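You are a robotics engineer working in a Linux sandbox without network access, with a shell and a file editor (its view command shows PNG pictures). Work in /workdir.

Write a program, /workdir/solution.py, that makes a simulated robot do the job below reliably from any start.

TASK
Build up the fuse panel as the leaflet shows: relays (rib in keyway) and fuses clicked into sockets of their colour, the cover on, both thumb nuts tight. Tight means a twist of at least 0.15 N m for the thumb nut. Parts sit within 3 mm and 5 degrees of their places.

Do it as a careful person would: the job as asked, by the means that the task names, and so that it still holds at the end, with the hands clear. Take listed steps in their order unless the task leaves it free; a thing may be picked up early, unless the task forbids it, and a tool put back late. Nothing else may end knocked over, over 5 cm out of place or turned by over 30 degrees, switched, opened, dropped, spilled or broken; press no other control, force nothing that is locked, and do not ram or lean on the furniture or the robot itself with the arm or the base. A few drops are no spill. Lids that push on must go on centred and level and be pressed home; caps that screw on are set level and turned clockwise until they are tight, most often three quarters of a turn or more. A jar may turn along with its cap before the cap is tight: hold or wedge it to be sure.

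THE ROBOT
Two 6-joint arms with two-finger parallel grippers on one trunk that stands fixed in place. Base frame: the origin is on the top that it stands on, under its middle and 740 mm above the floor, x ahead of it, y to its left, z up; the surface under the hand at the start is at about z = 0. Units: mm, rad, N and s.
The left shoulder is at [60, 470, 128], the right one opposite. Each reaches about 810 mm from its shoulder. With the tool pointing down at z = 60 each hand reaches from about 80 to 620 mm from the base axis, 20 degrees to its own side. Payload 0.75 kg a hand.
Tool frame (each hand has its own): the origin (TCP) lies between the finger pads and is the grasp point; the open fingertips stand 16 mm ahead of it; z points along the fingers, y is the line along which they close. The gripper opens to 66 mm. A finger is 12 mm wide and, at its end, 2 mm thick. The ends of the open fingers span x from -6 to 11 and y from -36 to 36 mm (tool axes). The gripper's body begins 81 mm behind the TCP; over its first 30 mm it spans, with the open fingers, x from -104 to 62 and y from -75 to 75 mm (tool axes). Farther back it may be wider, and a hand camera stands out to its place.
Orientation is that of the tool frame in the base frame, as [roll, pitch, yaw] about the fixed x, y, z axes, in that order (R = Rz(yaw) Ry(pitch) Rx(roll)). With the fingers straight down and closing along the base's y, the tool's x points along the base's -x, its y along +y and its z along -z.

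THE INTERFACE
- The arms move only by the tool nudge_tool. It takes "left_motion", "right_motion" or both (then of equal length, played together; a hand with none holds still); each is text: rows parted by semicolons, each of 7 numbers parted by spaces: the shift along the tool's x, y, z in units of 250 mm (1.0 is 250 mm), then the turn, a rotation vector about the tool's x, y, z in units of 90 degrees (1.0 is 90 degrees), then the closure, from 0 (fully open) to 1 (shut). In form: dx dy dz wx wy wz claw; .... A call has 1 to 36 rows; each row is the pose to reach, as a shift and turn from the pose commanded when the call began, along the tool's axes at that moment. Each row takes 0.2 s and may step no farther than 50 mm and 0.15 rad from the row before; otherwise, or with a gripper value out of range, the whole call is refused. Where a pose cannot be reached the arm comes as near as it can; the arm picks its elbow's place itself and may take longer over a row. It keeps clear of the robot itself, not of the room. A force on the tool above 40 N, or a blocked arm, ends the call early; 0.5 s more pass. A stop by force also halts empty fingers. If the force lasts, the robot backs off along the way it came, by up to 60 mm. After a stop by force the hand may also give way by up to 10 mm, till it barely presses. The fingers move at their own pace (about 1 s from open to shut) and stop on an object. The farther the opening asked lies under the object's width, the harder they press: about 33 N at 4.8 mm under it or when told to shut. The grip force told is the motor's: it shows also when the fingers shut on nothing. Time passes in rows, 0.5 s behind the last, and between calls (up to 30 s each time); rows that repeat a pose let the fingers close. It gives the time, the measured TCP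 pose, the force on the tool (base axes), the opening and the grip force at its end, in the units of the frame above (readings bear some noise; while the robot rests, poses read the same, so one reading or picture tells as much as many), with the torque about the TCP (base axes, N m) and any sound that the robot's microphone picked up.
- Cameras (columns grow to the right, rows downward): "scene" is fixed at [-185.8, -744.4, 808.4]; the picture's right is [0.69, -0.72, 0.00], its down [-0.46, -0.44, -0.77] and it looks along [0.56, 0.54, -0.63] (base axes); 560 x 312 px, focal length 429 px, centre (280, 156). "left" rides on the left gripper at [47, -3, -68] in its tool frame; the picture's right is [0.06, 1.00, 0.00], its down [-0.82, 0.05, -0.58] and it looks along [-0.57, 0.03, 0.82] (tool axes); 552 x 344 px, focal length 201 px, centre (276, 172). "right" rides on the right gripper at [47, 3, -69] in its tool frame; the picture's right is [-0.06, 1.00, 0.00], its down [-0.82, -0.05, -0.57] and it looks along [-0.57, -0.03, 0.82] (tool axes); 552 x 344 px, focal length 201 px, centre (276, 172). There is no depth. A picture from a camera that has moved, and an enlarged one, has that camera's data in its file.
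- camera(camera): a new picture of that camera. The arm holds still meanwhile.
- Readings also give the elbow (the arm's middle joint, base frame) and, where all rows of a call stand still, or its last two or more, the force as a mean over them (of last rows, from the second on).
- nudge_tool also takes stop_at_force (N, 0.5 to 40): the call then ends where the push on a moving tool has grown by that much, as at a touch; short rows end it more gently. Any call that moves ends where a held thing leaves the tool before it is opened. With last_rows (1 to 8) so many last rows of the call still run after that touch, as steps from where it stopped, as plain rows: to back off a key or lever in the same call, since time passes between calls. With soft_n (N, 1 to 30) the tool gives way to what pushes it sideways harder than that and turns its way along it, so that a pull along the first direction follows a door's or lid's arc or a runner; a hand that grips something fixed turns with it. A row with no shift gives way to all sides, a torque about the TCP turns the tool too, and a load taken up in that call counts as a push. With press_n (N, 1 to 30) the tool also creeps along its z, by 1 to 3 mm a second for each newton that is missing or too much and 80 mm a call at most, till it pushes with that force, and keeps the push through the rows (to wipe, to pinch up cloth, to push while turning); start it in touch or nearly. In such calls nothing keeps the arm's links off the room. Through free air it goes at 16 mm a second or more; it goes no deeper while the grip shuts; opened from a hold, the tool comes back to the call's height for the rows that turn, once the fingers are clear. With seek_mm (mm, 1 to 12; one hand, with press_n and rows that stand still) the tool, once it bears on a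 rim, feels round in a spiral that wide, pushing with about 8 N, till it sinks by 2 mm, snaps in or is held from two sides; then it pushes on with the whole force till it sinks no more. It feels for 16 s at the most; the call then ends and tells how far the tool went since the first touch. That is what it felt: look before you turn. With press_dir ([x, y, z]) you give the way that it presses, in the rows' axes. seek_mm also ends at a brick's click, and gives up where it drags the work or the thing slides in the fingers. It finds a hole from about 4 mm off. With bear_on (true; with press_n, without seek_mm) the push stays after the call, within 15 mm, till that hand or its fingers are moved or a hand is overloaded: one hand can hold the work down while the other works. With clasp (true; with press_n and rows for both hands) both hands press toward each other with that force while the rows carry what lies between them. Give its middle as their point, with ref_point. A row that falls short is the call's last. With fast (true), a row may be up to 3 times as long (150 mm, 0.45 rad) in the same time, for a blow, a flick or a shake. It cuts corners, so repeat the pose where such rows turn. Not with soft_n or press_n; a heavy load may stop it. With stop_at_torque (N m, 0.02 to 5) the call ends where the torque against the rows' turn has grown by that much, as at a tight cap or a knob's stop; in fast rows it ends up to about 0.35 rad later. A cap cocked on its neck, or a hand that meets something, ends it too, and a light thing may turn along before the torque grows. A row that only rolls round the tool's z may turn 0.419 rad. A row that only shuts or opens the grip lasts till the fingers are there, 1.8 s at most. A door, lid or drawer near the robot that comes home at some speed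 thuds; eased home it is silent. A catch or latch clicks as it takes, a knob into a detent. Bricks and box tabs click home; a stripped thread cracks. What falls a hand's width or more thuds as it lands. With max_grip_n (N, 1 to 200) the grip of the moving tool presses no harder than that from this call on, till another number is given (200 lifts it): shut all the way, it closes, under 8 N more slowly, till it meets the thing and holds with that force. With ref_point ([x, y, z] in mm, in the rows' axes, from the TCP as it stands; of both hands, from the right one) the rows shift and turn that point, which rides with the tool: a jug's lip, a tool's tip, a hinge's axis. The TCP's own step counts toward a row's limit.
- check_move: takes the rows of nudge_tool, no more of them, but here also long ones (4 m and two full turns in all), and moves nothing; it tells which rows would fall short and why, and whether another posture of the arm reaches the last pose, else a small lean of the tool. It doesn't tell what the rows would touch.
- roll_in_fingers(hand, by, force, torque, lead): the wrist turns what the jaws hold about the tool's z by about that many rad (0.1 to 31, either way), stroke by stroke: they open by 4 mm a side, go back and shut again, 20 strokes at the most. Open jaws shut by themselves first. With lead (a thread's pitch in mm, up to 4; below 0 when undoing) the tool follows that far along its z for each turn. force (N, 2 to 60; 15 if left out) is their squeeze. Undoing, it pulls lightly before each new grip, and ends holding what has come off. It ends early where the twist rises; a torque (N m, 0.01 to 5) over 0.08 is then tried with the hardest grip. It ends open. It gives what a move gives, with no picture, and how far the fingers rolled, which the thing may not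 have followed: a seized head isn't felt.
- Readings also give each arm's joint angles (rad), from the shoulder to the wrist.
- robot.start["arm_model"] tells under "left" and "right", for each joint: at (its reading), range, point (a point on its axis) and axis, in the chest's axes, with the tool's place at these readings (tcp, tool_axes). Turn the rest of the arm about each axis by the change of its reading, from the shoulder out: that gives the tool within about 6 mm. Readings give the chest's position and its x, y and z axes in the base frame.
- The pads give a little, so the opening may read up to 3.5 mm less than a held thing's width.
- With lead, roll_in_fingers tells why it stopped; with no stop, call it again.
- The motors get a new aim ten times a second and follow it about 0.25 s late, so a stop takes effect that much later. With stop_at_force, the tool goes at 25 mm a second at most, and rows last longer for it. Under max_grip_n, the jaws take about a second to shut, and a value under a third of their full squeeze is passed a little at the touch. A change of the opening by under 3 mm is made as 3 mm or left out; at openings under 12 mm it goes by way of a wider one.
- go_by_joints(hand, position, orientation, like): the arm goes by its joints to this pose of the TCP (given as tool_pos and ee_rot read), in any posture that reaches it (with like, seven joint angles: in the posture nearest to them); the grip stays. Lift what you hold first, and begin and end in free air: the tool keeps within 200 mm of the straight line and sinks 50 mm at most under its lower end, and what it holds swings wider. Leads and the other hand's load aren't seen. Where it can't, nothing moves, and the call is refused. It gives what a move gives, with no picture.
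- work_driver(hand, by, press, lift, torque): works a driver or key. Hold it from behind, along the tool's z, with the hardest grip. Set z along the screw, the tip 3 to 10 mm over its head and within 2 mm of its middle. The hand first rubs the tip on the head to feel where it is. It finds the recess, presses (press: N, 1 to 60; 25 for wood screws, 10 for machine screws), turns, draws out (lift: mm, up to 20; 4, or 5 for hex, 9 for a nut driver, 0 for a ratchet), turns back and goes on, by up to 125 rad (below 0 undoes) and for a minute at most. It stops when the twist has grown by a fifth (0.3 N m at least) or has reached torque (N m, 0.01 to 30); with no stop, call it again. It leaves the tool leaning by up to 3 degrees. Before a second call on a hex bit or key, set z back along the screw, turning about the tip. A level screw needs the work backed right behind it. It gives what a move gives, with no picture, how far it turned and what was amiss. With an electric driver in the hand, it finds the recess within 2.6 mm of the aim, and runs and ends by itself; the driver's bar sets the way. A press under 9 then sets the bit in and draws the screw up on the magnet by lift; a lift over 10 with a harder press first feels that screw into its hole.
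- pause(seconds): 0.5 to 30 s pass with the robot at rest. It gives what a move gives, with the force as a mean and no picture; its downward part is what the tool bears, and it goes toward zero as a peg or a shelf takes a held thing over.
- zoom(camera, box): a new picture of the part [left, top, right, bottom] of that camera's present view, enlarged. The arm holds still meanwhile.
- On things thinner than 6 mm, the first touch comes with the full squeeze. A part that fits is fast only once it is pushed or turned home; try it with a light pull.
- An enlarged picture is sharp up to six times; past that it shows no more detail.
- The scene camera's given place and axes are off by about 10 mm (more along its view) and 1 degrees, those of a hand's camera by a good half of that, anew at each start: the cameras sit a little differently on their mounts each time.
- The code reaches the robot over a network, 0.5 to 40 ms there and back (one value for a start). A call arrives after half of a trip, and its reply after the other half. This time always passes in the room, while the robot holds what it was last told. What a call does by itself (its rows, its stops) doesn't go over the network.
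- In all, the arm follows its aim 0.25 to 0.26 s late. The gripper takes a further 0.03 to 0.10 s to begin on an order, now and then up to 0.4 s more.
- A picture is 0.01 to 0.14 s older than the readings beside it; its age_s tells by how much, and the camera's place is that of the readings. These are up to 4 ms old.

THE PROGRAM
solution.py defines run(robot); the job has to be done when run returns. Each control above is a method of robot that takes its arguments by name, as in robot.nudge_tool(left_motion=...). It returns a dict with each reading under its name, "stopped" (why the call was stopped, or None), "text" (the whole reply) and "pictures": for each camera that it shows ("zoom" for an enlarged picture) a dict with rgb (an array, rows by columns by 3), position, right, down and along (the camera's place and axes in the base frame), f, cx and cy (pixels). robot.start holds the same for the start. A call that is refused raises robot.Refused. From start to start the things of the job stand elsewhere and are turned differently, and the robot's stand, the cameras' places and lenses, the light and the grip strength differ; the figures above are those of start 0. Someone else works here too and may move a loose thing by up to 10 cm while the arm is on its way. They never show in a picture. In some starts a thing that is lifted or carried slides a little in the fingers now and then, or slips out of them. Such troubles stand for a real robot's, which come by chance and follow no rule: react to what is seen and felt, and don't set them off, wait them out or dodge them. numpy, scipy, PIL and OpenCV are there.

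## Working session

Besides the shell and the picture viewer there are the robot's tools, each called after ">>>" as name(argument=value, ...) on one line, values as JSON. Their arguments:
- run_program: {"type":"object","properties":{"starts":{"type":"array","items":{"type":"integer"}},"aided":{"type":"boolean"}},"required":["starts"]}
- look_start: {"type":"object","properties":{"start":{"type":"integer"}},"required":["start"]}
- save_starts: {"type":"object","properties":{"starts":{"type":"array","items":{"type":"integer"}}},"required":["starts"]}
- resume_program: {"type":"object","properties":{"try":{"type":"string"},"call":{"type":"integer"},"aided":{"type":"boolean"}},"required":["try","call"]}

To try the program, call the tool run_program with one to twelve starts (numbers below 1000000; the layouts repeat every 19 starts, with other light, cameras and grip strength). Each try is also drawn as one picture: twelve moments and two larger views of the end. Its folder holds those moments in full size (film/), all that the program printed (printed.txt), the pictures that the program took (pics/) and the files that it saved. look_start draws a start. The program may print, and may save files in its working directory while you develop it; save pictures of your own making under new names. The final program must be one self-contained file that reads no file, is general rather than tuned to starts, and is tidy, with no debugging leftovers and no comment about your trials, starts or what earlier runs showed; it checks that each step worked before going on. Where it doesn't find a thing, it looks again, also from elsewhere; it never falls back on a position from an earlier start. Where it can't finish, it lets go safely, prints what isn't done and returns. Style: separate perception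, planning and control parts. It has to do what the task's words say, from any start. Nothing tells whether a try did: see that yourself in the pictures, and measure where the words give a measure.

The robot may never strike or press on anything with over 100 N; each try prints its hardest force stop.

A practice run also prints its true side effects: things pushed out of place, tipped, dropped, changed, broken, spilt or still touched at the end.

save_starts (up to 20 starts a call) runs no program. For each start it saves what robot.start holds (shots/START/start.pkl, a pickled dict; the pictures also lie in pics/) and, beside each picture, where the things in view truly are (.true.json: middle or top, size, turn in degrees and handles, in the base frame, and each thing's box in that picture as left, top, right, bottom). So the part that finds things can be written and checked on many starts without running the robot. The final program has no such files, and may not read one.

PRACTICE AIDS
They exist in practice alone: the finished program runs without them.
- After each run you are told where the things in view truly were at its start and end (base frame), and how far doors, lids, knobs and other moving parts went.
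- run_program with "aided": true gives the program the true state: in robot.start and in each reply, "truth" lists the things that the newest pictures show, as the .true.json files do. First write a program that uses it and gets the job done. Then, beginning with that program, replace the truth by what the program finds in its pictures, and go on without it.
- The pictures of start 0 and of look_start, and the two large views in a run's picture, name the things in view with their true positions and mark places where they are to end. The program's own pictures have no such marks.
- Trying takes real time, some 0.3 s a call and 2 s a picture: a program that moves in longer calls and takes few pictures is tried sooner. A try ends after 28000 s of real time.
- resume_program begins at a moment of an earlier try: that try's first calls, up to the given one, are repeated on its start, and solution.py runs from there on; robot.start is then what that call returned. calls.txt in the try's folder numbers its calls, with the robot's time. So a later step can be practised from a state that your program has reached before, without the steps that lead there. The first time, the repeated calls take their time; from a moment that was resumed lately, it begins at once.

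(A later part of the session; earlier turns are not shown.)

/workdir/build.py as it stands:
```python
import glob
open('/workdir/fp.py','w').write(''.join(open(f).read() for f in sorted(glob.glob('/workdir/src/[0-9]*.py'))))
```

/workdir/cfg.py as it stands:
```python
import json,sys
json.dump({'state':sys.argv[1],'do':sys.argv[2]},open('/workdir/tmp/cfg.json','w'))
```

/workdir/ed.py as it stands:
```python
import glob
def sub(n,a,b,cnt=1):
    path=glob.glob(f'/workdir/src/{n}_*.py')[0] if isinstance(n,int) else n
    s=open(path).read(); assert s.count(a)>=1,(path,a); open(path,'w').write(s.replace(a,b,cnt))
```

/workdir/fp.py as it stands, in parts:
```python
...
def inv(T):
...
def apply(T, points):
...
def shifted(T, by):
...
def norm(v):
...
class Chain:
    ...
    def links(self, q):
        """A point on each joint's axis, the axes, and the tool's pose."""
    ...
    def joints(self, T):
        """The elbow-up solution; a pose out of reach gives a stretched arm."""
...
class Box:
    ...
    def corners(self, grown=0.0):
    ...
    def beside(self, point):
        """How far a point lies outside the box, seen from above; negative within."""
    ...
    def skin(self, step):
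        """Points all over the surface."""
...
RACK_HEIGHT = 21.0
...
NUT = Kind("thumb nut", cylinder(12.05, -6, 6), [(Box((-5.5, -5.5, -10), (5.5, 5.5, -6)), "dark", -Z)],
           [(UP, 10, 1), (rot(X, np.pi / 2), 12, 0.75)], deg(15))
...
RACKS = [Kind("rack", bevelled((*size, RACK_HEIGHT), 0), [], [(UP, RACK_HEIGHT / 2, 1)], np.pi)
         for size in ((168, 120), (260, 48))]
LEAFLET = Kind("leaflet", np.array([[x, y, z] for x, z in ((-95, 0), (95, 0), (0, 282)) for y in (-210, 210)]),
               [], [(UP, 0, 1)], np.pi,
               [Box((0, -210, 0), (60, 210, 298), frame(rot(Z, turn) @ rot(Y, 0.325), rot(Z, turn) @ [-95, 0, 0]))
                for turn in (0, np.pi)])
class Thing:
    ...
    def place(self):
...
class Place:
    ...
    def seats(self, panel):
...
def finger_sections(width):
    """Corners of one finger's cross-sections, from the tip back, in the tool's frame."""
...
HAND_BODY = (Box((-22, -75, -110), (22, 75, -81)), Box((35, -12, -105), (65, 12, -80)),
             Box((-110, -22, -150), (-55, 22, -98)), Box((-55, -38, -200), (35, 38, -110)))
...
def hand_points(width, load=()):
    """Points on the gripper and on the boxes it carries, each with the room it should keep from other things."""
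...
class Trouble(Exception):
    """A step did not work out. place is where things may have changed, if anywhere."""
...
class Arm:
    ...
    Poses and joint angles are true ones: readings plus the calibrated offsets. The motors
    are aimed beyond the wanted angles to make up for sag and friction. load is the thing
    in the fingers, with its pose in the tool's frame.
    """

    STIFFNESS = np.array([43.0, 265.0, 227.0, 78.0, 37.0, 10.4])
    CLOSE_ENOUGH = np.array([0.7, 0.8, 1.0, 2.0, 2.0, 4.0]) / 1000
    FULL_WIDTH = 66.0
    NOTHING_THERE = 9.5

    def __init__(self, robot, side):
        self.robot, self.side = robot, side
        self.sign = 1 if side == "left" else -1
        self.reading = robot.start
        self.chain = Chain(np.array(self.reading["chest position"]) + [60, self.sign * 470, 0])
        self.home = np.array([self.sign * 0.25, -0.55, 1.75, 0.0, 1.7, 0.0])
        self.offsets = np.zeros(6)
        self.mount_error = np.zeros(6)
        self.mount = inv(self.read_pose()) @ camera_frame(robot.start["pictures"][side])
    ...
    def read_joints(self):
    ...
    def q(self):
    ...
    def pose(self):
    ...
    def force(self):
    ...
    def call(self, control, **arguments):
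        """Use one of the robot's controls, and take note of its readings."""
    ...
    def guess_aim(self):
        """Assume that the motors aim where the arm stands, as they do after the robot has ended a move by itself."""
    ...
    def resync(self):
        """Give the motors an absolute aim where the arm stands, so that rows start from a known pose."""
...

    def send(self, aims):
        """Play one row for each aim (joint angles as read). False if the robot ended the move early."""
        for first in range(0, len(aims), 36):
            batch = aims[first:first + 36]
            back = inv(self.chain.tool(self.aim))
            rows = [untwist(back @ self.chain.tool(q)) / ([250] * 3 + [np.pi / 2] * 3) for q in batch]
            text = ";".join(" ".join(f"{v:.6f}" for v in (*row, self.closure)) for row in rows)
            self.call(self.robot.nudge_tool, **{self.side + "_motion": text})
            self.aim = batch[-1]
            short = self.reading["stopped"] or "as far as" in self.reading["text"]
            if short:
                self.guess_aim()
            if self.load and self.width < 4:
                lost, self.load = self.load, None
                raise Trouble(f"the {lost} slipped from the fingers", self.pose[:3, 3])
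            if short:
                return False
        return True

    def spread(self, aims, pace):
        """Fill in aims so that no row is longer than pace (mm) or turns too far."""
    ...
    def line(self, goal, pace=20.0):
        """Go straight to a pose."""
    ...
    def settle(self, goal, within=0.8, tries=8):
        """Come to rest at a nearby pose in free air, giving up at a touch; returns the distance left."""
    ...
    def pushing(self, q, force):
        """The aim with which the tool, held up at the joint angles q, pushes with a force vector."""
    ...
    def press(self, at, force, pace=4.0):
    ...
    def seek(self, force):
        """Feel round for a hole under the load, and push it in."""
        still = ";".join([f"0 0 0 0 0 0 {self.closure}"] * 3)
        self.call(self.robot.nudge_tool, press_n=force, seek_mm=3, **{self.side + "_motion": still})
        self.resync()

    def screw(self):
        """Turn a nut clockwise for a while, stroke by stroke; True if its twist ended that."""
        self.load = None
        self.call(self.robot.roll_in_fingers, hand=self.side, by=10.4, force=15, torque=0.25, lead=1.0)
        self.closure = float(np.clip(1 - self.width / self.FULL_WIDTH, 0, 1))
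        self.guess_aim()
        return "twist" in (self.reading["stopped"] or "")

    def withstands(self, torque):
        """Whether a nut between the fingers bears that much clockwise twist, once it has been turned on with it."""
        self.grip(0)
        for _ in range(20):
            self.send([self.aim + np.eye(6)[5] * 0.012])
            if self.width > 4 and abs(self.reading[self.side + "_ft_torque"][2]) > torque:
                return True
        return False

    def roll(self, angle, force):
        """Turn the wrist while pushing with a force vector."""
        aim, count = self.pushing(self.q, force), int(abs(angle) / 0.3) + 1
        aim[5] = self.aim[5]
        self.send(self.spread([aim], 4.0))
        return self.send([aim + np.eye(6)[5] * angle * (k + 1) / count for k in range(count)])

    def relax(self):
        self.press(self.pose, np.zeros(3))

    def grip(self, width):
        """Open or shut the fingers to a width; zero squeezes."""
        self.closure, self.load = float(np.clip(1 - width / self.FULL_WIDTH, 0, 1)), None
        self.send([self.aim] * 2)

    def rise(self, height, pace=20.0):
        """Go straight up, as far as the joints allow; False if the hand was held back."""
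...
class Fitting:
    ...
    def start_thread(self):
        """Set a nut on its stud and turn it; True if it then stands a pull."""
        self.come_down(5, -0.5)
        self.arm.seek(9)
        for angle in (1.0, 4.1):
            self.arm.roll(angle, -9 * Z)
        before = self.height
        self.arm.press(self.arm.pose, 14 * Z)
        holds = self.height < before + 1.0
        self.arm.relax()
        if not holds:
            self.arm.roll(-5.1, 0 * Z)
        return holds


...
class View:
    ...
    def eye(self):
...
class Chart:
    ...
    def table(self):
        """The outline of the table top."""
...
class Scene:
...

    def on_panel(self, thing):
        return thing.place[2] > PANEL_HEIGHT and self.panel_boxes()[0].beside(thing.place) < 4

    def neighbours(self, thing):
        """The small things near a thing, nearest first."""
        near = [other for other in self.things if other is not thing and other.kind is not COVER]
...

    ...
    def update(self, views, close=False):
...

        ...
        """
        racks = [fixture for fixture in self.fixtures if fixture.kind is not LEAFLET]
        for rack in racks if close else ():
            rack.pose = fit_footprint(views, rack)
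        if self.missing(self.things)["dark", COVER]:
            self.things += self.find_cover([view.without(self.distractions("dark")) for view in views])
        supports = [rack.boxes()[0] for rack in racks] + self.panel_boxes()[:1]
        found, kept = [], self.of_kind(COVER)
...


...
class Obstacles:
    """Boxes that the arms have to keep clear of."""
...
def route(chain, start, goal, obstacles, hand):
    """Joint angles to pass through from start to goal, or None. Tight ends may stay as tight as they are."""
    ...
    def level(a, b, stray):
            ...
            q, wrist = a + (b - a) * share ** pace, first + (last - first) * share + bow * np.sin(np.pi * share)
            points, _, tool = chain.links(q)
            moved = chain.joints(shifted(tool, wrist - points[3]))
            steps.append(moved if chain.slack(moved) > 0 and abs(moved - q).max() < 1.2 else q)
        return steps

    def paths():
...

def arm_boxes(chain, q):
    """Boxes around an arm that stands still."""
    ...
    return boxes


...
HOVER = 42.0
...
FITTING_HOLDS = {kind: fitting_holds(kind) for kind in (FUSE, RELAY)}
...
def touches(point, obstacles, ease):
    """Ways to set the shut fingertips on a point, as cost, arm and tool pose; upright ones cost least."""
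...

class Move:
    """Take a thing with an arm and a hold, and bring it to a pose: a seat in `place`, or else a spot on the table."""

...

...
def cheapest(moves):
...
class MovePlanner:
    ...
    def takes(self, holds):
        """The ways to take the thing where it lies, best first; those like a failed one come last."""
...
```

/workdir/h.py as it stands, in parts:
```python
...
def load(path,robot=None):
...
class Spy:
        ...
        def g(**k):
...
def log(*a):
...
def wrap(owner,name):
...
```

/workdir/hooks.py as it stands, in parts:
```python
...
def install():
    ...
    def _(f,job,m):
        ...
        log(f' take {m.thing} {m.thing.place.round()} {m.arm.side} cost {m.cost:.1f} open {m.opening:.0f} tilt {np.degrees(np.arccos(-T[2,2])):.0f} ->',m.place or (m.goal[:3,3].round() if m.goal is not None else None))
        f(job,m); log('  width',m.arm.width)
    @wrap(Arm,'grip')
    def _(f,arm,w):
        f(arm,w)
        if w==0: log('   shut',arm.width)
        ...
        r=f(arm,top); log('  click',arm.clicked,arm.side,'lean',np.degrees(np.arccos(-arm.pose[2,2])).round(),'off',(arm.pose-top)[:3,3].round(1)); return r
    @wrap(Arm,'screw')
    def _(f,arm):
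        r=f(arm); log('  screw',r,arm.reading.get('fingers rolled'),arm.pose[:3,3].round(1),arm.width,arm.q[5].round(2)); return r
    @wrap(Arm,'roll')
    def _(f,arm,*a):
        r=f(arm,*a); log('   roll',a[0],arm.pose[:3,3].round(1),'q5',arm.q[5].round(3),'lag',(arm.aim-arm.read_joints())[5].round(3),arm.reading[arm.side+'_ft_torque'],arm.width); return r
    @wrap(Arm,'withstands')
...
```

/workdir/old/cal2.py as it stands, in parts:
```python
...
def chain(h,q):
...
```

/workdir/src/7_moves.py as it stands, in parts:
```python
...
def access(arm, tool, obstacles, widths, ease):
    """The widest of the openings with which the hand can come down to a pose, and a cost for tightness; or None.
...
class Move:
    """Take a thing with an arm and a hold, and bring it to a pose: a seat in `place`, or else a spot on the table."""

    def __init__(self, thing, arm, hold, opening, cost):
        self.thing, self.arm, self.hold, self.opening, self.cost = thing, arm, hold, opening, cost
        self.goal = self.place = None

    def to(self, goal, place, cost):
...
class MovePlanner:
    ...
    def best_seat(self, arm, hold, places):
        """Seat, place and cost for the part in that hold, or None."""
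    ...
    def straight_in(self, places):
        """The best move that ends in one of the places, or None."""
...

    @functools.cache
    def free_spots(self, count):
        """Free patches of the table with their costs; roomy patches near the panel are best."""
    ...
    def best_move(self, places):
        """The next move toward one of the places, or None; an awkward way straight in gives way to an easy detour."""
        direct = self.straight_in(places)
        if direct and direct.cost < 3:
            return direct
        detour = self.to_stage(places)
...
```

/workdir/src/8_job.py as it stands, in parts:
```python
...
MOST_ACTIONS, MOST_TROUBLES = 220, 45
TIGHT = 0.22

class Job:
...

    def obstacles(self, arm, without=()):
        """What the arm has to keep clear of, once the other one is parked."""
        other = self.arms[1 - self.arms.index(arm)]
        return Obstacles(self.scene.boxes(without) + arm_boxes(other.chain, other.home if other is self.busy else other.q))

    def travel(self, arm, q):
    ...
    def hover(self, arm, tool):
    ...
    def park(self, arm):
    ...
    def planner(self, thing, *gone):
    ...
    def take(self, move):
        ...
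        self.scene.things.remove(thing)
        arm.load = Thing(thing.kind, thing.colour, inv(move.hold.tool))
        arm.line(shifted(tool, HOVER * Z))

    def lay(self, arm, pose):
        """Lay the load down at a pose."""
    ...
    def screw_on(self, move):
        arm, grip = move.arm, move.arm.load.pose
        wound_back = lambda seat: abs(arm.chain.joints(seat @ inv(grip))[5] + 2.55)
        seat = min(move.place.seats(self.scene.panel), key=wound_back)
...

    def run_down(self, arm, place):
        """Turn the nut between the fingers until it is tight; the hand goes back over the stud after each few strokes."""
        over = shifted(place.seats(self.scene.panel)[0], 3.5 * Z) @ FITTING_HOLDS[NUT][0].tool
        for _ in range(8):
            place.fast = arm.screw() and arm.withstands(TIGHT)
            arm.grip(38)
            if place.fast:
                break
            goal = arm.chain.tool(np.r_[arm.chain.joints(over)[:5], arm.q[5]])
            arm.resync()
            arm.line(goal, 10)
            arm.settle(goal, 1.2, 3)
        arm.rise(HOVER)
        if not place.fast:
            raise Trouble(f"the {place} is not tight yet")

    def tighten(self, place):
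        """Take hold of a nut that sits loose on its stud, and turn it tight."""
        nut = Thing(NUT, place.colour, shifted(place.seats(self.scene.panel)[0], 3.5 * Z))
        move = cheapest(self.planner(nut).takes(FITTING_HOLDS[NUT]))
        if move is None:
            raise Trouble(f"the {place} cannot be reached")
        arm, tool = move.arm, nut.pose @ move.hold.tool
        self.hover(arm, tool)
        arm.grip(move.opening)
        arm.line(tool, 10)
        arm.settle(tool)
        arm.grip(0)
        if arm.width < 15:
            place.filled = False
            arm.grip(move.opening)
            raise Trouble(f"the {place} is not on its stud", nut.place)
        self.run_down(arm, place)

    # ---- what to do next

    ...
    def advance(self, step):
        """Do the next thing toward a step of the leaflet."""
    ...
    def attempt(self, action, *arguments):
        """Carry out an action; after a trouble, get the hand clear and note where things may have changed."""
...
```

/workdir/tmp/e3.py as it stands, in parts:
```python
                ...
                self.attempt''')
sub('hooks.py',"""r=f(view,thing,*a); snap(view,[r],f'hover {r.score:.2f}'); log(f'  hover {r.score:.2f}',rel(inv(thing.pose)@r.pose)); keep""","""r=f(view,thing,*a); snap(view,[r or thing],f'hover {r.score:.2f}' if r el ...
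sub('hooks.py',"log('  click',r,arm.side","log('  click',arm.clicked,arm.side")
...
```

```bash
cd /workdir; export OMP_NUM_THREADS=1 OPENBLAS_NUM_THREADS=1; python3 - <<'E'
from ed import sub
# ---- control
sub(3,'''    def send(self, aims):''','''    def send(self, aims, **options):''')
sub(3,'''**{self.side + "_motion": text})''','''**{self.side + "_motion": text}, **options)''')
sub(3,'''    NOTHING_THERE = 9.5
''','''    NOTHING_THERE = 9.5
    STROKE = 5.1
''')
sub(3,'''    def screw(self):
        """Turn a nut clockwise for a while, stroke by stroke; True if its twist ended that."""
        self.load = None
        self.call(self.robot.roll_in_fingers, hand=self.side, by=10.4, force=15, torque=0.25, lead=1.0)
        self.closure = float(np.clip(1 - self.width / self.FULL_WIDTH, 0, 1))
        self.guess_aim()
        return "twist" in (self.reading["stopped"] or "")

''','''    def roll(self, angle, force, **options):
        """Turn the wrist while pushing with a force vector; False if that ended early."""
        aim, count = self.pushing(self.q, force), int(abs(angle) / 0.3) + 1
        aim[5] = self.aim[5]
        self.send(self.spread([aim], 4.0))
        return self.send([aim + np.eye(6)[5] * angle * (k + 1) / count for k in range(count)], **options)

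''')
sub(3,'''    def roll(self, angle, force):
        """Turn the wrist while pushing with a force vector."""
        aim, count = self.pushing(self.q, force), int(abs(angle) / 0.3) + 1
        aim[5] = self.aim[5]
        self.send(self.spread([aim], 4.0))
        return self.send([aim + np.eye(6)[5] * angle * (k + 1) / count for k in range(count)])

''','')
sub(3,'''        self.grip(0)
        for _ in range(20):
            self.send([self.aim + np.eye(6)[5] * 0.012])''','''        self.resync()
        self.grip(0)
        for _ in range(22):
            self.send([self.aim + np.eye(6)[5] * 0.015])''')
sub(3,'''    def grip(self, width):
        """Open or shut the fingers to a width; zero squeezes."""''','''    def grip(self, width, force=200):
        """Open or shut the fingers to a width; zero squeezes, at most with the force."""''')
sub(3,'''        self.send([self.aim] * 2)
''','''        self.send([self.aim] * 2, max_grip_n=force)
''')
sub(3,'''        for angle in (1.0, 4.1):''','''        for angle in (1.0, self.arm.STROKE - 1.0):''')
sub(3,'''self.arm.roll(-5.1, 0 * Z)''','''self.arm.roll(-self.arm.STROKE, 0 * Z)''')
# ---- job: nuts
sub(8,"[5] + 2.55)","[5] + arm.STROKE / 2)")
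sub(8,"TIGHT = 0.22","TIGHT = 0.28")
s=open('src/8_job.py').read()
a=s.index('    def run_down('); b=s.index('    # ---- what to do next')
s=s[:a]+'''    def run_down(self, arm, place):
        """With the fingers around a nut on its stud, turn it stroke by stroke until it is tight."""
        over = shifted(place.seats(self.scene.panel)[0], 3.5 * Z) @ FITTING_HOLDS[NUT][0].tool
        wound_back = np.r_[arm.chain.joints(over)[:5], -arm.STROKE / 2]
        for _ in range(14):
            arm.grip(38)
            arm.roll(wound_back[5] - arm.q[5], 0 * Z)
            arm.settle(arm.chain.tool(wound_back))
            arm.grip(0, 15)
            place.filled = arm.width > 15
            place.fast = place.filled and not arm.roll(arm.STROKE, -4 * Z, stop_at_torque=0.1) and arm.withstands(TIGHT)
            if place.fast or not place.filled:
                break
        arm.grip(38)
        arm.rise(HOVER)
        if not place.filled:
            raise Trouble(f"the {place} is not on its stud", over[:3, 3])
        if not place.fast:
            raise Trouble(f"the {place} is not tight yet")

    def tighten(self, place):
        """Go back to a nut that sits loose on its stud, and turn it tight."""
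        nut = Thing(NUT, place.colour, shifted(place.seats(self.scene.panel)[0], 3.5 * Z))
        move = cheapest(self.planner(nut).takes(FITTING_HOLDS[NUT]))
        if move is None:
            raise Trouble(f"the {place} cannot be reached")
        arm, tool = move.arm, nut.pose @ move.hold.tool
        self.hover(arm, tool)
        arm.grip(move.opening)
        arm.line(tool, 10)
        self.run_down(arm, place)

'''+s[b:]
open('src/8_job.py','w').write(s)
# ---- racks
sub(6,'''    points, _, tool = chain.links(q)
    boxes = [Box((-110, -78, -230), (68, 78, 18), tool)]
''','''    points, _, tool = chain.links(q)
    finger = finger_sections(width)
    pieces = [np.vstack([piece, piece * [1, -1, 1]]).reshape(-1, 3) for piece in (finger[:6], finger[5:9], finger[8:11], finger[10:])]
    boxes = [Box(piece.min(0) - 8, piece.max(0) + 8, tool) for piece in pieces + [box.corners() for box in HAND_BODY]]
''')
sub(6,"def arm_boxes(chain, q):","def arm_boxes(chain, q, width):")
sub(8,'''        other = self.arms[1 - self.arms.index(arm)]
        return Obstacles(self.scene.boxes(without) + arm_boxes(other.chain, other.home if other is self.busy else other.q))
''','''        other = self.other(arm)
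        return Obstacles(self.scene.boxes(without) + arm_boxes(other.chain, other.home if other is self.busy else other.q, other.width))
''')
sub(8,'''    def obstacles(self''','''    def other(self, arm):
        return self.arms[1 - self.arms.index(arm)]

    def obstacles(self''')
sub(5,'''    def neighbours(self''','''    def rack_around(self, thing):
        """The rack in which a part's blades stick, or None."""
        upright = thing.pose[2, 2] > 0.9 and thing.place[2] > RACK_HEIGHT
        return next((rack for rack in self.racks() if upright and rack.boxes()[0].beside(thing.place) < 12), None)

    def neighbours(self''')
sub(5,'''    def on_panel(self''','''    def racks(self):
        return [fixture for fixture in self.fixtures if fixture.kind in RACKS]

    def on_panel(self''')
sub(5,'''        racks = [fixture for fixture in self.fixtures if fixture.kind is not LEAFLET]
        for rack in racks if close else ():''','''        for rack in self.racks() if close else ():''')
sub(5,"for rack in racks] +","for rack in self.racks()] +")
sub(7,'''class Move:''','''def holding_down(arm, rack, near, obstacles):
    """The tool pose with which the arm can press on a rack nearest to a point, or None."""
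    spots = [spot for spot in Box(12 - rack.kind.size / 2, rack.kind.size / 2 - 12).skin(24) if spot[2] > -1.6]
    spots = apply(rack.pose, np.array(spots) * [1, 1, 0] + RACK_HEIGHT / 2 * Z)
    for spot in sorted(spots, key=lambda spot: norm(spot - near)):
        if ways := touches(spot, {arm: obstacles}, 0.1):
            return ways[0][2]
    return None


class Move:''')
sub(7,'''    spots = [spot for spot in Box(12 - rack.kind.size / 2, rack.kind.size / 2 - 12).skin(24) if spot[2] > -1.6]
    spots = apply(rack.pose, np.array(spots) * [1, 1, 0] + RACK_HEIGHT / 2 * Z)
''','''    inner = rack.kind.size[:2] / 2 - 12
    spots = Box((*-inner, RACK_HEIGHT / 2), (*inner, RACK_HEIGHT / 2), rack.pose).skin(24)
''')
sub(8,'''        arm.load = Thing(thing.kind, thing.colour, inv(move.hold.tool))
''','''        arm.load = Thing(thing.kind, thing.colour, inv(move.hold.tool))
        if rack := self.scene.rack_around(thing):
            self.draw_out(arm, rack)
''')
sub(8,'''    def lay(self''','''    def draw_out(self, arm, rack):
        """Draw the load up out of a rack. It may sit tight, so the other hand holds the rack down if it can."""
        helper = self.busy = self.other(arm)
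        drawn = arm_boxes(arm.chain, arm.chain.joints(shifted(arm.pose, 20 * Z)), arm.width)
        tool = holding_down(helper, rack, arm.pose[:3, 3], Obstacles(self.obstacles(helper, [rack]).boxes + drawn))
        try:
            if tool is not None:
                helper.grip(0)
                self.hover(helper, tool)
                helper.line(shifted(tool, -2 * Z), 8)
                helper.press(helper.pose, -20 * Z)
            arm.rise(20, 2.0)
        finally:
            if tool is not None:
                helper.rise(HOVER)
                self.park(helper)
            self.busy = arm

    def lay(self''')
# hooks
sub('hooks.py','''    @wrap(Arm,'screw')
    def _(f,arm):
        r=f(arm); log('  screw',r,arm.reading.get('fingers rolled'),arm.pose[:3,3].round(1),arm.width,arm.q[5].round(2)); return r
''','''    @wrap(Arm,'rise')
    def _(f,arm,h,*a):
        p=arm.pose; r=f(arm,h,*a)
        if a: log('   rise',arm.side,h,r,(arm.pose-p)[:3,3].round(1),'F',arm.force,arm.width)
        return r
    @wrap(fp,'holding_down')
    def _(f,arm,rack,near,o):
        r=f(arm,rack,near,o); log('  hold down',None if r is None else (r[:3,3].round(),near.round(),np.degrees(np.arccos(-r[2,2])).round())); return r
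''')
sub('hooks.py','''    def _(f,arm,*a):
        r=f(arm,*a); log('   roll',a[0],arm.pose[:3,3].round(1),'q5',arm.q[5].round(3),'lag',(arm.aim-arm.read_joints())[5].round(3),arm.reading[arm.side+'_ft_torque'],arm.width); return r''','''    def _(f,arm,*a,**k):
        r=f(arm,*a,**k); log('   roll',round(a[0],1),arm.pose[:3,3].round(1),'q5',arm.q[5].round(3),'lag',(arm.aim-arm.read_joints())[5].round(3),arm.reading[arm.side+'_ft_torque'],'F',arm.force,arm.width); return r''')
sub('hooks.py','''    def _(f,arm,w):
        f(arm,w)''','''    def _(f,arm,w,*a):
        f(arm,w,*a)''')
E
python3 build.py; cat > t28.py <<'E'
from h import *
job,n=load('runs/035_start53/state0568.pkl')
class Got(Exception): pass
def take(job,m): raise Got(m)
Job.take=take
try: job.advance(job.scene.steps[1])
except Got as g: m=g.args[0]
print(m.thing,m.thing.place,m.arm.side); rack=job.scene.rack_around(m.thing); print(rack.pose)
arm=m.arm; helper=job.other(arm); T=m.thing.pose@m.hold.tool; job.scene.things.remove(m.thing)
B=job.scene.boxes([rack])+arm_boxes(arm.chain,arm.chain.joints(T),8)+arm_boxes(arm.chain,arm.chain.joints(shifted(T,20*Z)),8)
t=time.time(); tool=holding_down(helper,rack,T[:3,3],Obstacles(B)); print(tool,time.time()-t)
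if tool is not None: print(route(helper.chain,helper.home,helper.chain.joints(shifted(tool,HOVER*Z)),Obstacles(B+rack.boxes()),hand_points(0)))
print(T)
E
python3 t28.py
```

```text
green fuse [248.18 143.32  31.84] left
[[  1.    -0.02   0.   288.88]
 [  0.02   1.     0.   208.08]
 [ -0.    -0.     1.    10.5 ]
 [  0.     0.     0.     1.  ]]
None 1.479564905166626
[[ -0.01   1.    -0.   248.21]
 [  1.     0.01  -0.   140.22]
 [ -0.    -0.    -1.    50.44]
 [  0.     0.     0.     1.  ]]
```

```bash
cd /workdir; export OMP_NUM_THREADS=1 OPENBLAS_NUM_THREADS=1; python3 - <<'E'
from ed import sub
s=open('src/7_moves.py').read()
a=s.index('def holding_down('); b=s.index('class Move:')
open('src/7_moves.py','w').write(s[:a]+s[b:])
sub(7,'''    """Take a thing with an arm and a hold, and bring it to a pose: a seat in `place`, or else a spot on the table."""
''','''    """Take a thing with an arm and a hold, and bring it to a pose: a seat in `place`, or else a spot on the table.

    support is the pose at which the other hand holds down what the thing is drawn out of.
    """
''')
sub(7,"self.goal = self.place = None","self.goal = self.place = self.support = None")
sub(7,'''    @functools.cache
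    def free_spots''','''    def out_of_rack(self, rack, places):
        """The best move from a rack into one of the places, with the other hand on the rack; or None."""
        inner, top = rack.kind.size[:2] / 2 - 12, RACK_HEIGHT / 2 + 2
        supports = sorted(((cost + norm(spot - self.thing.place) / 15, arm, tool)
                           for spot in Box((*-inner, top), (*inner, top), rack.pose).skin(24)
                           for cost, arm, tool in touches(spot, self.obstacles, 0.1)[::3]), key=lambda one: one[0])
        moves = []
        for take in self.takes(FITTING_HOLDS[self.thing.kind]):
            if seat := self.best_seat(take.arm, take.hold, places):
                chain, grasp = take.arm.chain, self.thing.pose @ take.hold.tool
                taker = Obstacles(box for up in (0, 20) for box in arm_boxes(chain, chain.joints(shifted(grasp, up * Z)), take.hold.width))
                for cost, arm, tool in supports:
                    if arm is not take.arm and access(arm, tool, taker, [0], 0.1):
                        moves.append(take.to(seat[0], seat[1], seat[2] + cost))
                        moves[-1].support = tool
                        break
        return cheapest(moves)

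    @functools.cache
    def free_spots''')
sub(7,'''        direct = self.straight_in(places)
        if direct and direct.cost < 3:
''','''        rack = self.scene.rack_around(self.thing)
        if rack and (supported := self.out_of_rack(rack, places)):
            return supported
        direct = self.straight_in(places)
        if direct and direct.cost < 3:
''')
sub(8,'''        if rack := self.scene.rack_around(thing):
            self.draw_out(arm, rack)
''','''        if move.support is not None:
            self.draw_out(arm, move.support)
''')
s=open('src/8_job.py').read()
a=s.index('    def draw_out('); b=s.index('    def lay(self')
open('src/8_job.py','w').write(s[:a]+'''    def draw_out(self, arm, support):
        """Draw the load up out of a rack, in which it may sit tight, while the other hand holds the rack down."""
        helper = self.busy = self.other(arm)
        try:
            helper.grip(0)
            self.hover(helper, support)
            helper.line(shifted(support, -4 * Z), 8)
            helper.press(helper.pose, -20 * Z)
            arm.rise(20, 2.0)
            helper.rise(HOVER)
        finally:
            self.attempt(self.park, helper)
            self.busy = arm

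'''+s[b:])
s=open('hooks.py').read()
a=s.index("    @wrap(fp,'holding_down')"); b=s.index("    @wrap(Arm,'roll')")
open('hooks.py','w').write(s[:a]+s[b:])
sub('hooks.py',"        f(job,m); log('  width',m.arm.width)","        if m.support is not None: log('  support',m.support[:3,3].round(),m.support[:3,2].round(2))\n        f(job,m); log('  width',m.arm.width)")
E
python3 build.py; cat > t28.py <<'E'
from h import *
for f,k in (('runs/035_start53/state0568.pkl',1),('runs/035_start47/state0170.pkl',0)):
    job,n=load(f)
    class Got(Exception): pass
    def take(job,m): raise Got(m)
    Job.take=take; t=time.time()
    try: job.advance(job.scene.steps[k])
    except Got as g: m=g.args[0]
    print(m.thing,m.thing.place,m.arm.side,m.cost,time.time()-t); print(m.support); print(m.thing.pose@m.hold.tool)
E
python3 t28.py
```

```text
green fuse [248.18 143.32  31.84] left 5.1614572623754835 16.307851552963257
[[  0.77   0.5    0.39 213.05]
 [  0.45  -0.87   0.23 155.98]
 [  0.45   0.    -0.89  38.16]
 [  0.     0.     0.     1.  ]]
[[ -0.82  -0.01  -0.57 260.88]
 [ -0.01   1.    -0.   143.43]
 [  0.57  -0.    -0.82  45.76]
 [  0.     0.     0.     1.  ]]
purple relay [429.45 307.99  33.47] left 0.3956008240297676 6.245375394821167
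None
[[  0.02   1.    -0.   427.97]
 [  0.97  -0.02  -0.26 309.17]
 [ -0.26  -0.    -0.97  52.33]
 [  0.     0.     0.     1.  ]]
```

```bash
cd /workdir; python3 cfg.py none '
for p in job.scene.places[:17]: p.filled=p.fast=p is not job.scene.places[10]
job.build(); job.finish()'; rm -rf runs/036*/pics
```

```text
(no output)
```

>>> run_program(starts=[72,91,93,95])

```text
start 72: the program ran to its end; ended at 832 s after 576 calls; force stops 0; side effects: fuse carrier was pushed out of place; picture: runs/037_start72/film.png
truly, at the start (base frame, mm): panel cover middle [456.0, -461.0, 29.0], turned 26.0 degrees; blue relay middle [87.0, -35.0, 14.0], turned -137.0 degrees; white relay middle [414.0, 221.0, 14.0], turned 130.0 degrees; purple relay middle [248.0, 447.0, 14.0], turned -152.0 degrees; white relay middle [530.0, 200.0, 14.0], turned -15.0 degrees; blue relay middle [92.0, 331.0, 14.0], turned 162.0 degrees; green blade fuse middle [120.0, 186.0, 5.0], turned 33.0 degrees; yellow blade fuse middle [309.0, 109.0, 5.0], turned -65.0 degrees; red blade fuse middle [421.0, -114.0, 5.0], turned 146.0 degrees; yellow blade fuse middle [452.0, 92.0, 5.0], turned -105.0 degrees; orange blade fuse middle [442.0, 162.0, 5.0], turned 15.0 degrees; blue blade fuse middle [47.0, 244.0, 5.0], turned -23.0 degrees; orange blade fuse middle [76.0, 39.0, 5.0], turned -16.0 degrees; blue blade fuse middle [181.0, -96.0, 5.0], turned 173.0 degrees; yellow blade fuse middle [156.0, 26.0, 5.0], turned 133.0 degrees; green blade fuse middle [253.0, 141.0, 25.0], turned 90.0 degrees
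truly, at the end (base frame, mm): panel cover middle [274.0, -51.0, 59.0], turned 90.0 degrees; blue relay middle [87.0, -35.0, 14.0], turned -137.0 degrees; white relay middle [491.0, 200.0, 14.0], turned 132.0 degrees; purple relay middle [248.0, 447.0, 14.0], turned -152.0 degrees; white relay middle [533.0, 200.0, 14.0], turned -52.0 degrees; blue relay middle [92.0, 331.0, 14.0], turned 162.0 degrees; green blade fuse middle [264.0, 43.0, 39.0], turned 90.0 degrees; yellow blade fuse middle [309.0, 108.0, 5.0], turned -64.0 degrees; red blade fuse middle [421.0, -114.0, 5.0], turned 146.0 degrees; yellow blade fuse middle [490.0, 26.0, 5.0], turned -39.0 degrees; orange blade fuse middle [224.0, 117.0, 5.0], turned 161.0 degrees; blue blade fuse middle [47.0, 244.0, 5.0], turned -23.0 degrees; orange blade fuse middle [76.0, 39.0, 5.0], turned -16.0 degrees; blue blade fuse middle [181.0, -96.0, 5.0], turned 173.0 degrees; yellow blade fuse middle [156.0, 26.0, 5.0], turned 133.0 degrees; green blade fuse middle [332.0, 225.0, 29.0], turned -9.0 degrees
Trouble: the green fuse slipped from the fingers.
The fuse panel is built up.
calls 576 sim 832 wall 618 in calls 523 pics 81

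start 91: the program ran to its end; ended at 689 s after 490 calls; force stops 0; side effects: none; picture: runs/037_start91/film.png
truly, at the start (base frame, mm): panel cover middle [456.0, -461.0, 29.0], turned 26.0 degrees; blue relay middle [87.0, -35.0, 14.0], turned -137.0 degrees; white relay middle [414.0, 221.0, 14.0], turned 130.0 degrees; purple relay middle [248.0, 447.0, 14.0], turned -152.0 degrees; white relay middle [530.0, 200.0, 14.0], turned -15.0 degrees; green blade fuse middle [120.0, 186.0, 5.0], turned 33.0 degrees; yellow blade fuse middle [309.0, 109.0, 5.0], turned -65.0 degrees; red blade fuse middle [421.0, -114.0, 5.0], turned 146.0 degrees; yellow blade fuse middle [452.0, 92.0, 5.0], turned -105.0 degrees; orange blade fuse middle [442.0, 162.0, 5.0], turned 15.0 degrees; blue blade fuse middle [48.0, 244.0, 5.0], turned -23.0 degrees; orange blade fuse middle [76.0, 39.0, 5.0], turned -16.0 degrees; blue blade fuse middle [181.0, -96.0, 5.0], turned 173.0 degrees; yellow blade fuse middle [156.0, 26.0, 5.0], turned 133.0 degrees; green blade fuse middle [253.0, 141.0, 25.0], turned 90.0 degrees; red blade fuse middle [483.0, 256.0, 5.0], turned 142.0 degrees
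truly, at the end (base frame, mm): panel cover middle [275.0, -51.0, 59.0], turned 90.0 degrees; blue relay middle [87.0, -35.0, 14.0], turned -137.0 degrees; white relay middle [414.0, 221.0, 14.0], turned 130.0 degrees; purple relay middle [248.0, 447.0, 14.0], turned -152.0 degrees; white relay middle [530.0, 200.0, 14.0], turned -15.0 degrees; green blade fuse middle [264.0, 43.0, 39.0], turned 90.0 degrees; yellow blade fuse middle [309.0, 109.0, 5.0], turned -65.0 degrees; red blade fuse middle [421.0, -114.0, 5.0], turned 146.0 degrees; yellow blade fuse middle [452.0, 92.0, 5.0], turned -105.0 degrees; orange blade fuse middle [442.0, 162.0, 5.0], turned 15.0 degrees; blue blade fuse middle [181.0, -96.0, 5.0], turned 173.0 degrees; yellow blade fuse middle [156.0, 26.0, 5.0], turned 133.0 degrees; green blade fuse middle [253.0, 141.0, 25.0], turned 90.0 degrees; red blade fuse middle [483.0, 256.0, 5.0], turned 142.0 degrees; green blade fuse middle [436.0, 267.0, 5.0], turned -107.0 degrees; thumb nut middle [275.0, 74.0, 77.0], turned -4.0 degrees
The fuse panel is built up.
calls 490 sim 689 wall 494 in calls 417 pics 75

start 93: the program ran to its end; ended at 678 s after 504 calls; force stops 0; side effects: none; picture: runs/037_start93/film.png
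truly, at the start (base frame, mm): panel cover middle [405.0, -484.0, 29.0], turned 39.0 degrees; blue relay middle [111.0, 321.0, 14.0], turned -30.0 degrees; white relay middle [602.0, 227.0, 14.0], turned 37.0 degrees; purple relay middle [319.0, 346.0, 14.0], turned 105.0 degrees; white relay middle [53.0, 138.0, 14.0], turned 29.0 degrees; blue relay middle [141.0, 255.0, 14.0], turned -14.0 degrees; green blade fuse middle [320.0, 61.0, 5.0], turned 58.0 degrees; yellow blade fuse middle [502.0, 275.0, 5.0], turned 140.0 degrees; red blade fuse middle [124.0, 185.0, 5.0], turned -154.0 degrees; yellow blade fuse middle [438.0, 91.0, 5.0], turned -14.0 degrees; orange blade fuse middle [76.0, -45.0, 5.0], turned 62.0 degrees; blue blade fuse middle [424.0, 27.0, 5.0], turned 116.0 degrees; orange blade fuse middle [317.0, 232.0, 5.0], turned 0.0 degrees; blue blade fuse middle [150.0, 32.0, 5.0], turned -95.0 degrees; yellow blade fuse middle [396.0, 347.0, 5.0], turned 79.0 degrees; green blade fuse middle [453.0, 350.0, 5.0], turned 70.0 degrees
truly, at the end (base frame, mm): panel cover middle [275.0, -101.0, 59.0], turned 90.0 degrees; blue relay middle [111.0, 321.0, 14.0], turned -30.0 degrees; white relay middle [602.0, 227.0, 14.0], turned 37.0 degrees; purple relay middle [319.0, 346.0, 14.0], turned 105.0 degrees; white relay middle [53.0, 138.0, 14.0], turned 29.0 degrees; blue relay middle [141.0, 255.0, 14.0], turned -14.0 degrees; green blade fuse middle [320.0, 61.0, 5.0], turned 58.0 degrees; yellow blade fuse middle [502.0, 275.0, 5.0], turned 140.0 degrees; red blade fuse middle [124.0, 185.0, 5.0], turned -154.0 degrees; yellow blade fuse middle [438.0, 91.0, 5.0], turned -14.0 degrees; orange blade fuse middle [76.0, -45.0, 5.0], turned 62.0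 degrees; blue blade fuse middle [424.0, 27.0, 5.0], turned 116.0 degrees; orange blade fuse middle [317.0, 232.0, 5.0], turned 0.0 degrees; blue blade fuse middle [150.0, 32.0, 5.0], turned -95.0 degrees; yellow blade fuse middle [396.0, 347.0, 5.0], turned 79.0 degrees; green blade fuse middle [453.0, 350.0, 5.0], turned 70.0 degrees
The fuse panel is built up.
calls 504 sim 678 wall 487 in calls 419 pics 75

start 95: the program ran to its end; ended at 726 s after 532 calls; force stops 0; side effects: none; picture: runs/037_start95/film.png
truly, at the start (base frame, mm): panel cover middle [345.0, -480.0, 29.0], turned 135.0 degrees; blue relay middle [440.0, 61.0, 14.0], turned -157.0 degrees; white relay middle [333.0, 409.0, 14.0], turned -95.0 degrees; purple relay middle [432.0, 435.0, 14.0], turned 84.0 degrees; white relay middle [546.0, 190.0, 14.0], turned -4.0 degrees; blue relay middle [569.0, 351.0, 14.0], turned 121.0 degrees; green blade fuse middle [462.0, -21.0, 5.0], turned -45.0 degrees; yellow blade fuse middle [421.0, 130.0, 5.0], turned 63.0 degrees; red blade fuse middle [489.0, 251.0, 5.0], turned -48.0 degrees; yellow blade fuse middle [168.0, -71.0, 5.0], turned -118.0 degrees; orange blade fuse middle [402.0, -1.0, 5.0], turned -36.0 degrees; blue blade fuse middle [124.0, 177.0, 5.0], turned 108.0 degrees; orange blade fuse middle [407.0, -103.0, 5.0], turned -48.0 degrees; blue blade fuse middle [268.0, 113.0, 9.0], turned -178.0 degrees; yellow blade fuse middle [162.0, 84.0, 5.0], turned 104.0 degrees; green blade fuse middle [162.0, 301.0, 5.0], turned 10.0 degrees
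truly, at the end (base frame, mm): panel cover middle [274.0, -51.0, 59.0], turned -90.0 degrees; blue relay middle [440.0, 61.0, 14.0], turned -157.0 degrees; white relay middle [333.0, 409.0, 14.0], turned -95.0 degrees; purple relay middle [432.0, 435.0, 14.0], turned 84.0 degrees; white relay middle [546.0, 190.0, 14.0], turned -4.0 degrees; blue relay middle [569.0, 351.0, 14.0], turned 121.0 degrees; green blade fuse middle [264.0, 42.0, 38.0], turned 90.0 degrees; yellow blade fuse middle [421.0, 130.0, 5.0], turned 63.0 degrees; red blade fuse middle [489.0, 251.0, 5.0], turned -48.0 degrees; yellow blade fuse middle [168.0, -71.0, 5.0], turned -118.0 degrees; orange blade fuse middle [402.0, -1.0, 5.0], turned -36.0 degrees; blue blade fuse middle [124.0, 177.0, 5.0], turned 108.0 degrees; orange blade fuse middle [407.0, -103.0, 5.0], turned -48.0 degrees; blue blade fuse middle [268.0, 113.0, 9.0], turned -178.0 degrees; yellow blade fuse middle [162.0, 84.0, 5.0], turned 104.0 degrees; green blade fuse middle [162.0, 301.0, 5.0], turned 10.0 degrees
Trouble: the dark thumb nut does not lie as expected.
The fuse panel is built up.
calls 532 sim 726 wall 511 in calls 436 pics 78
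```

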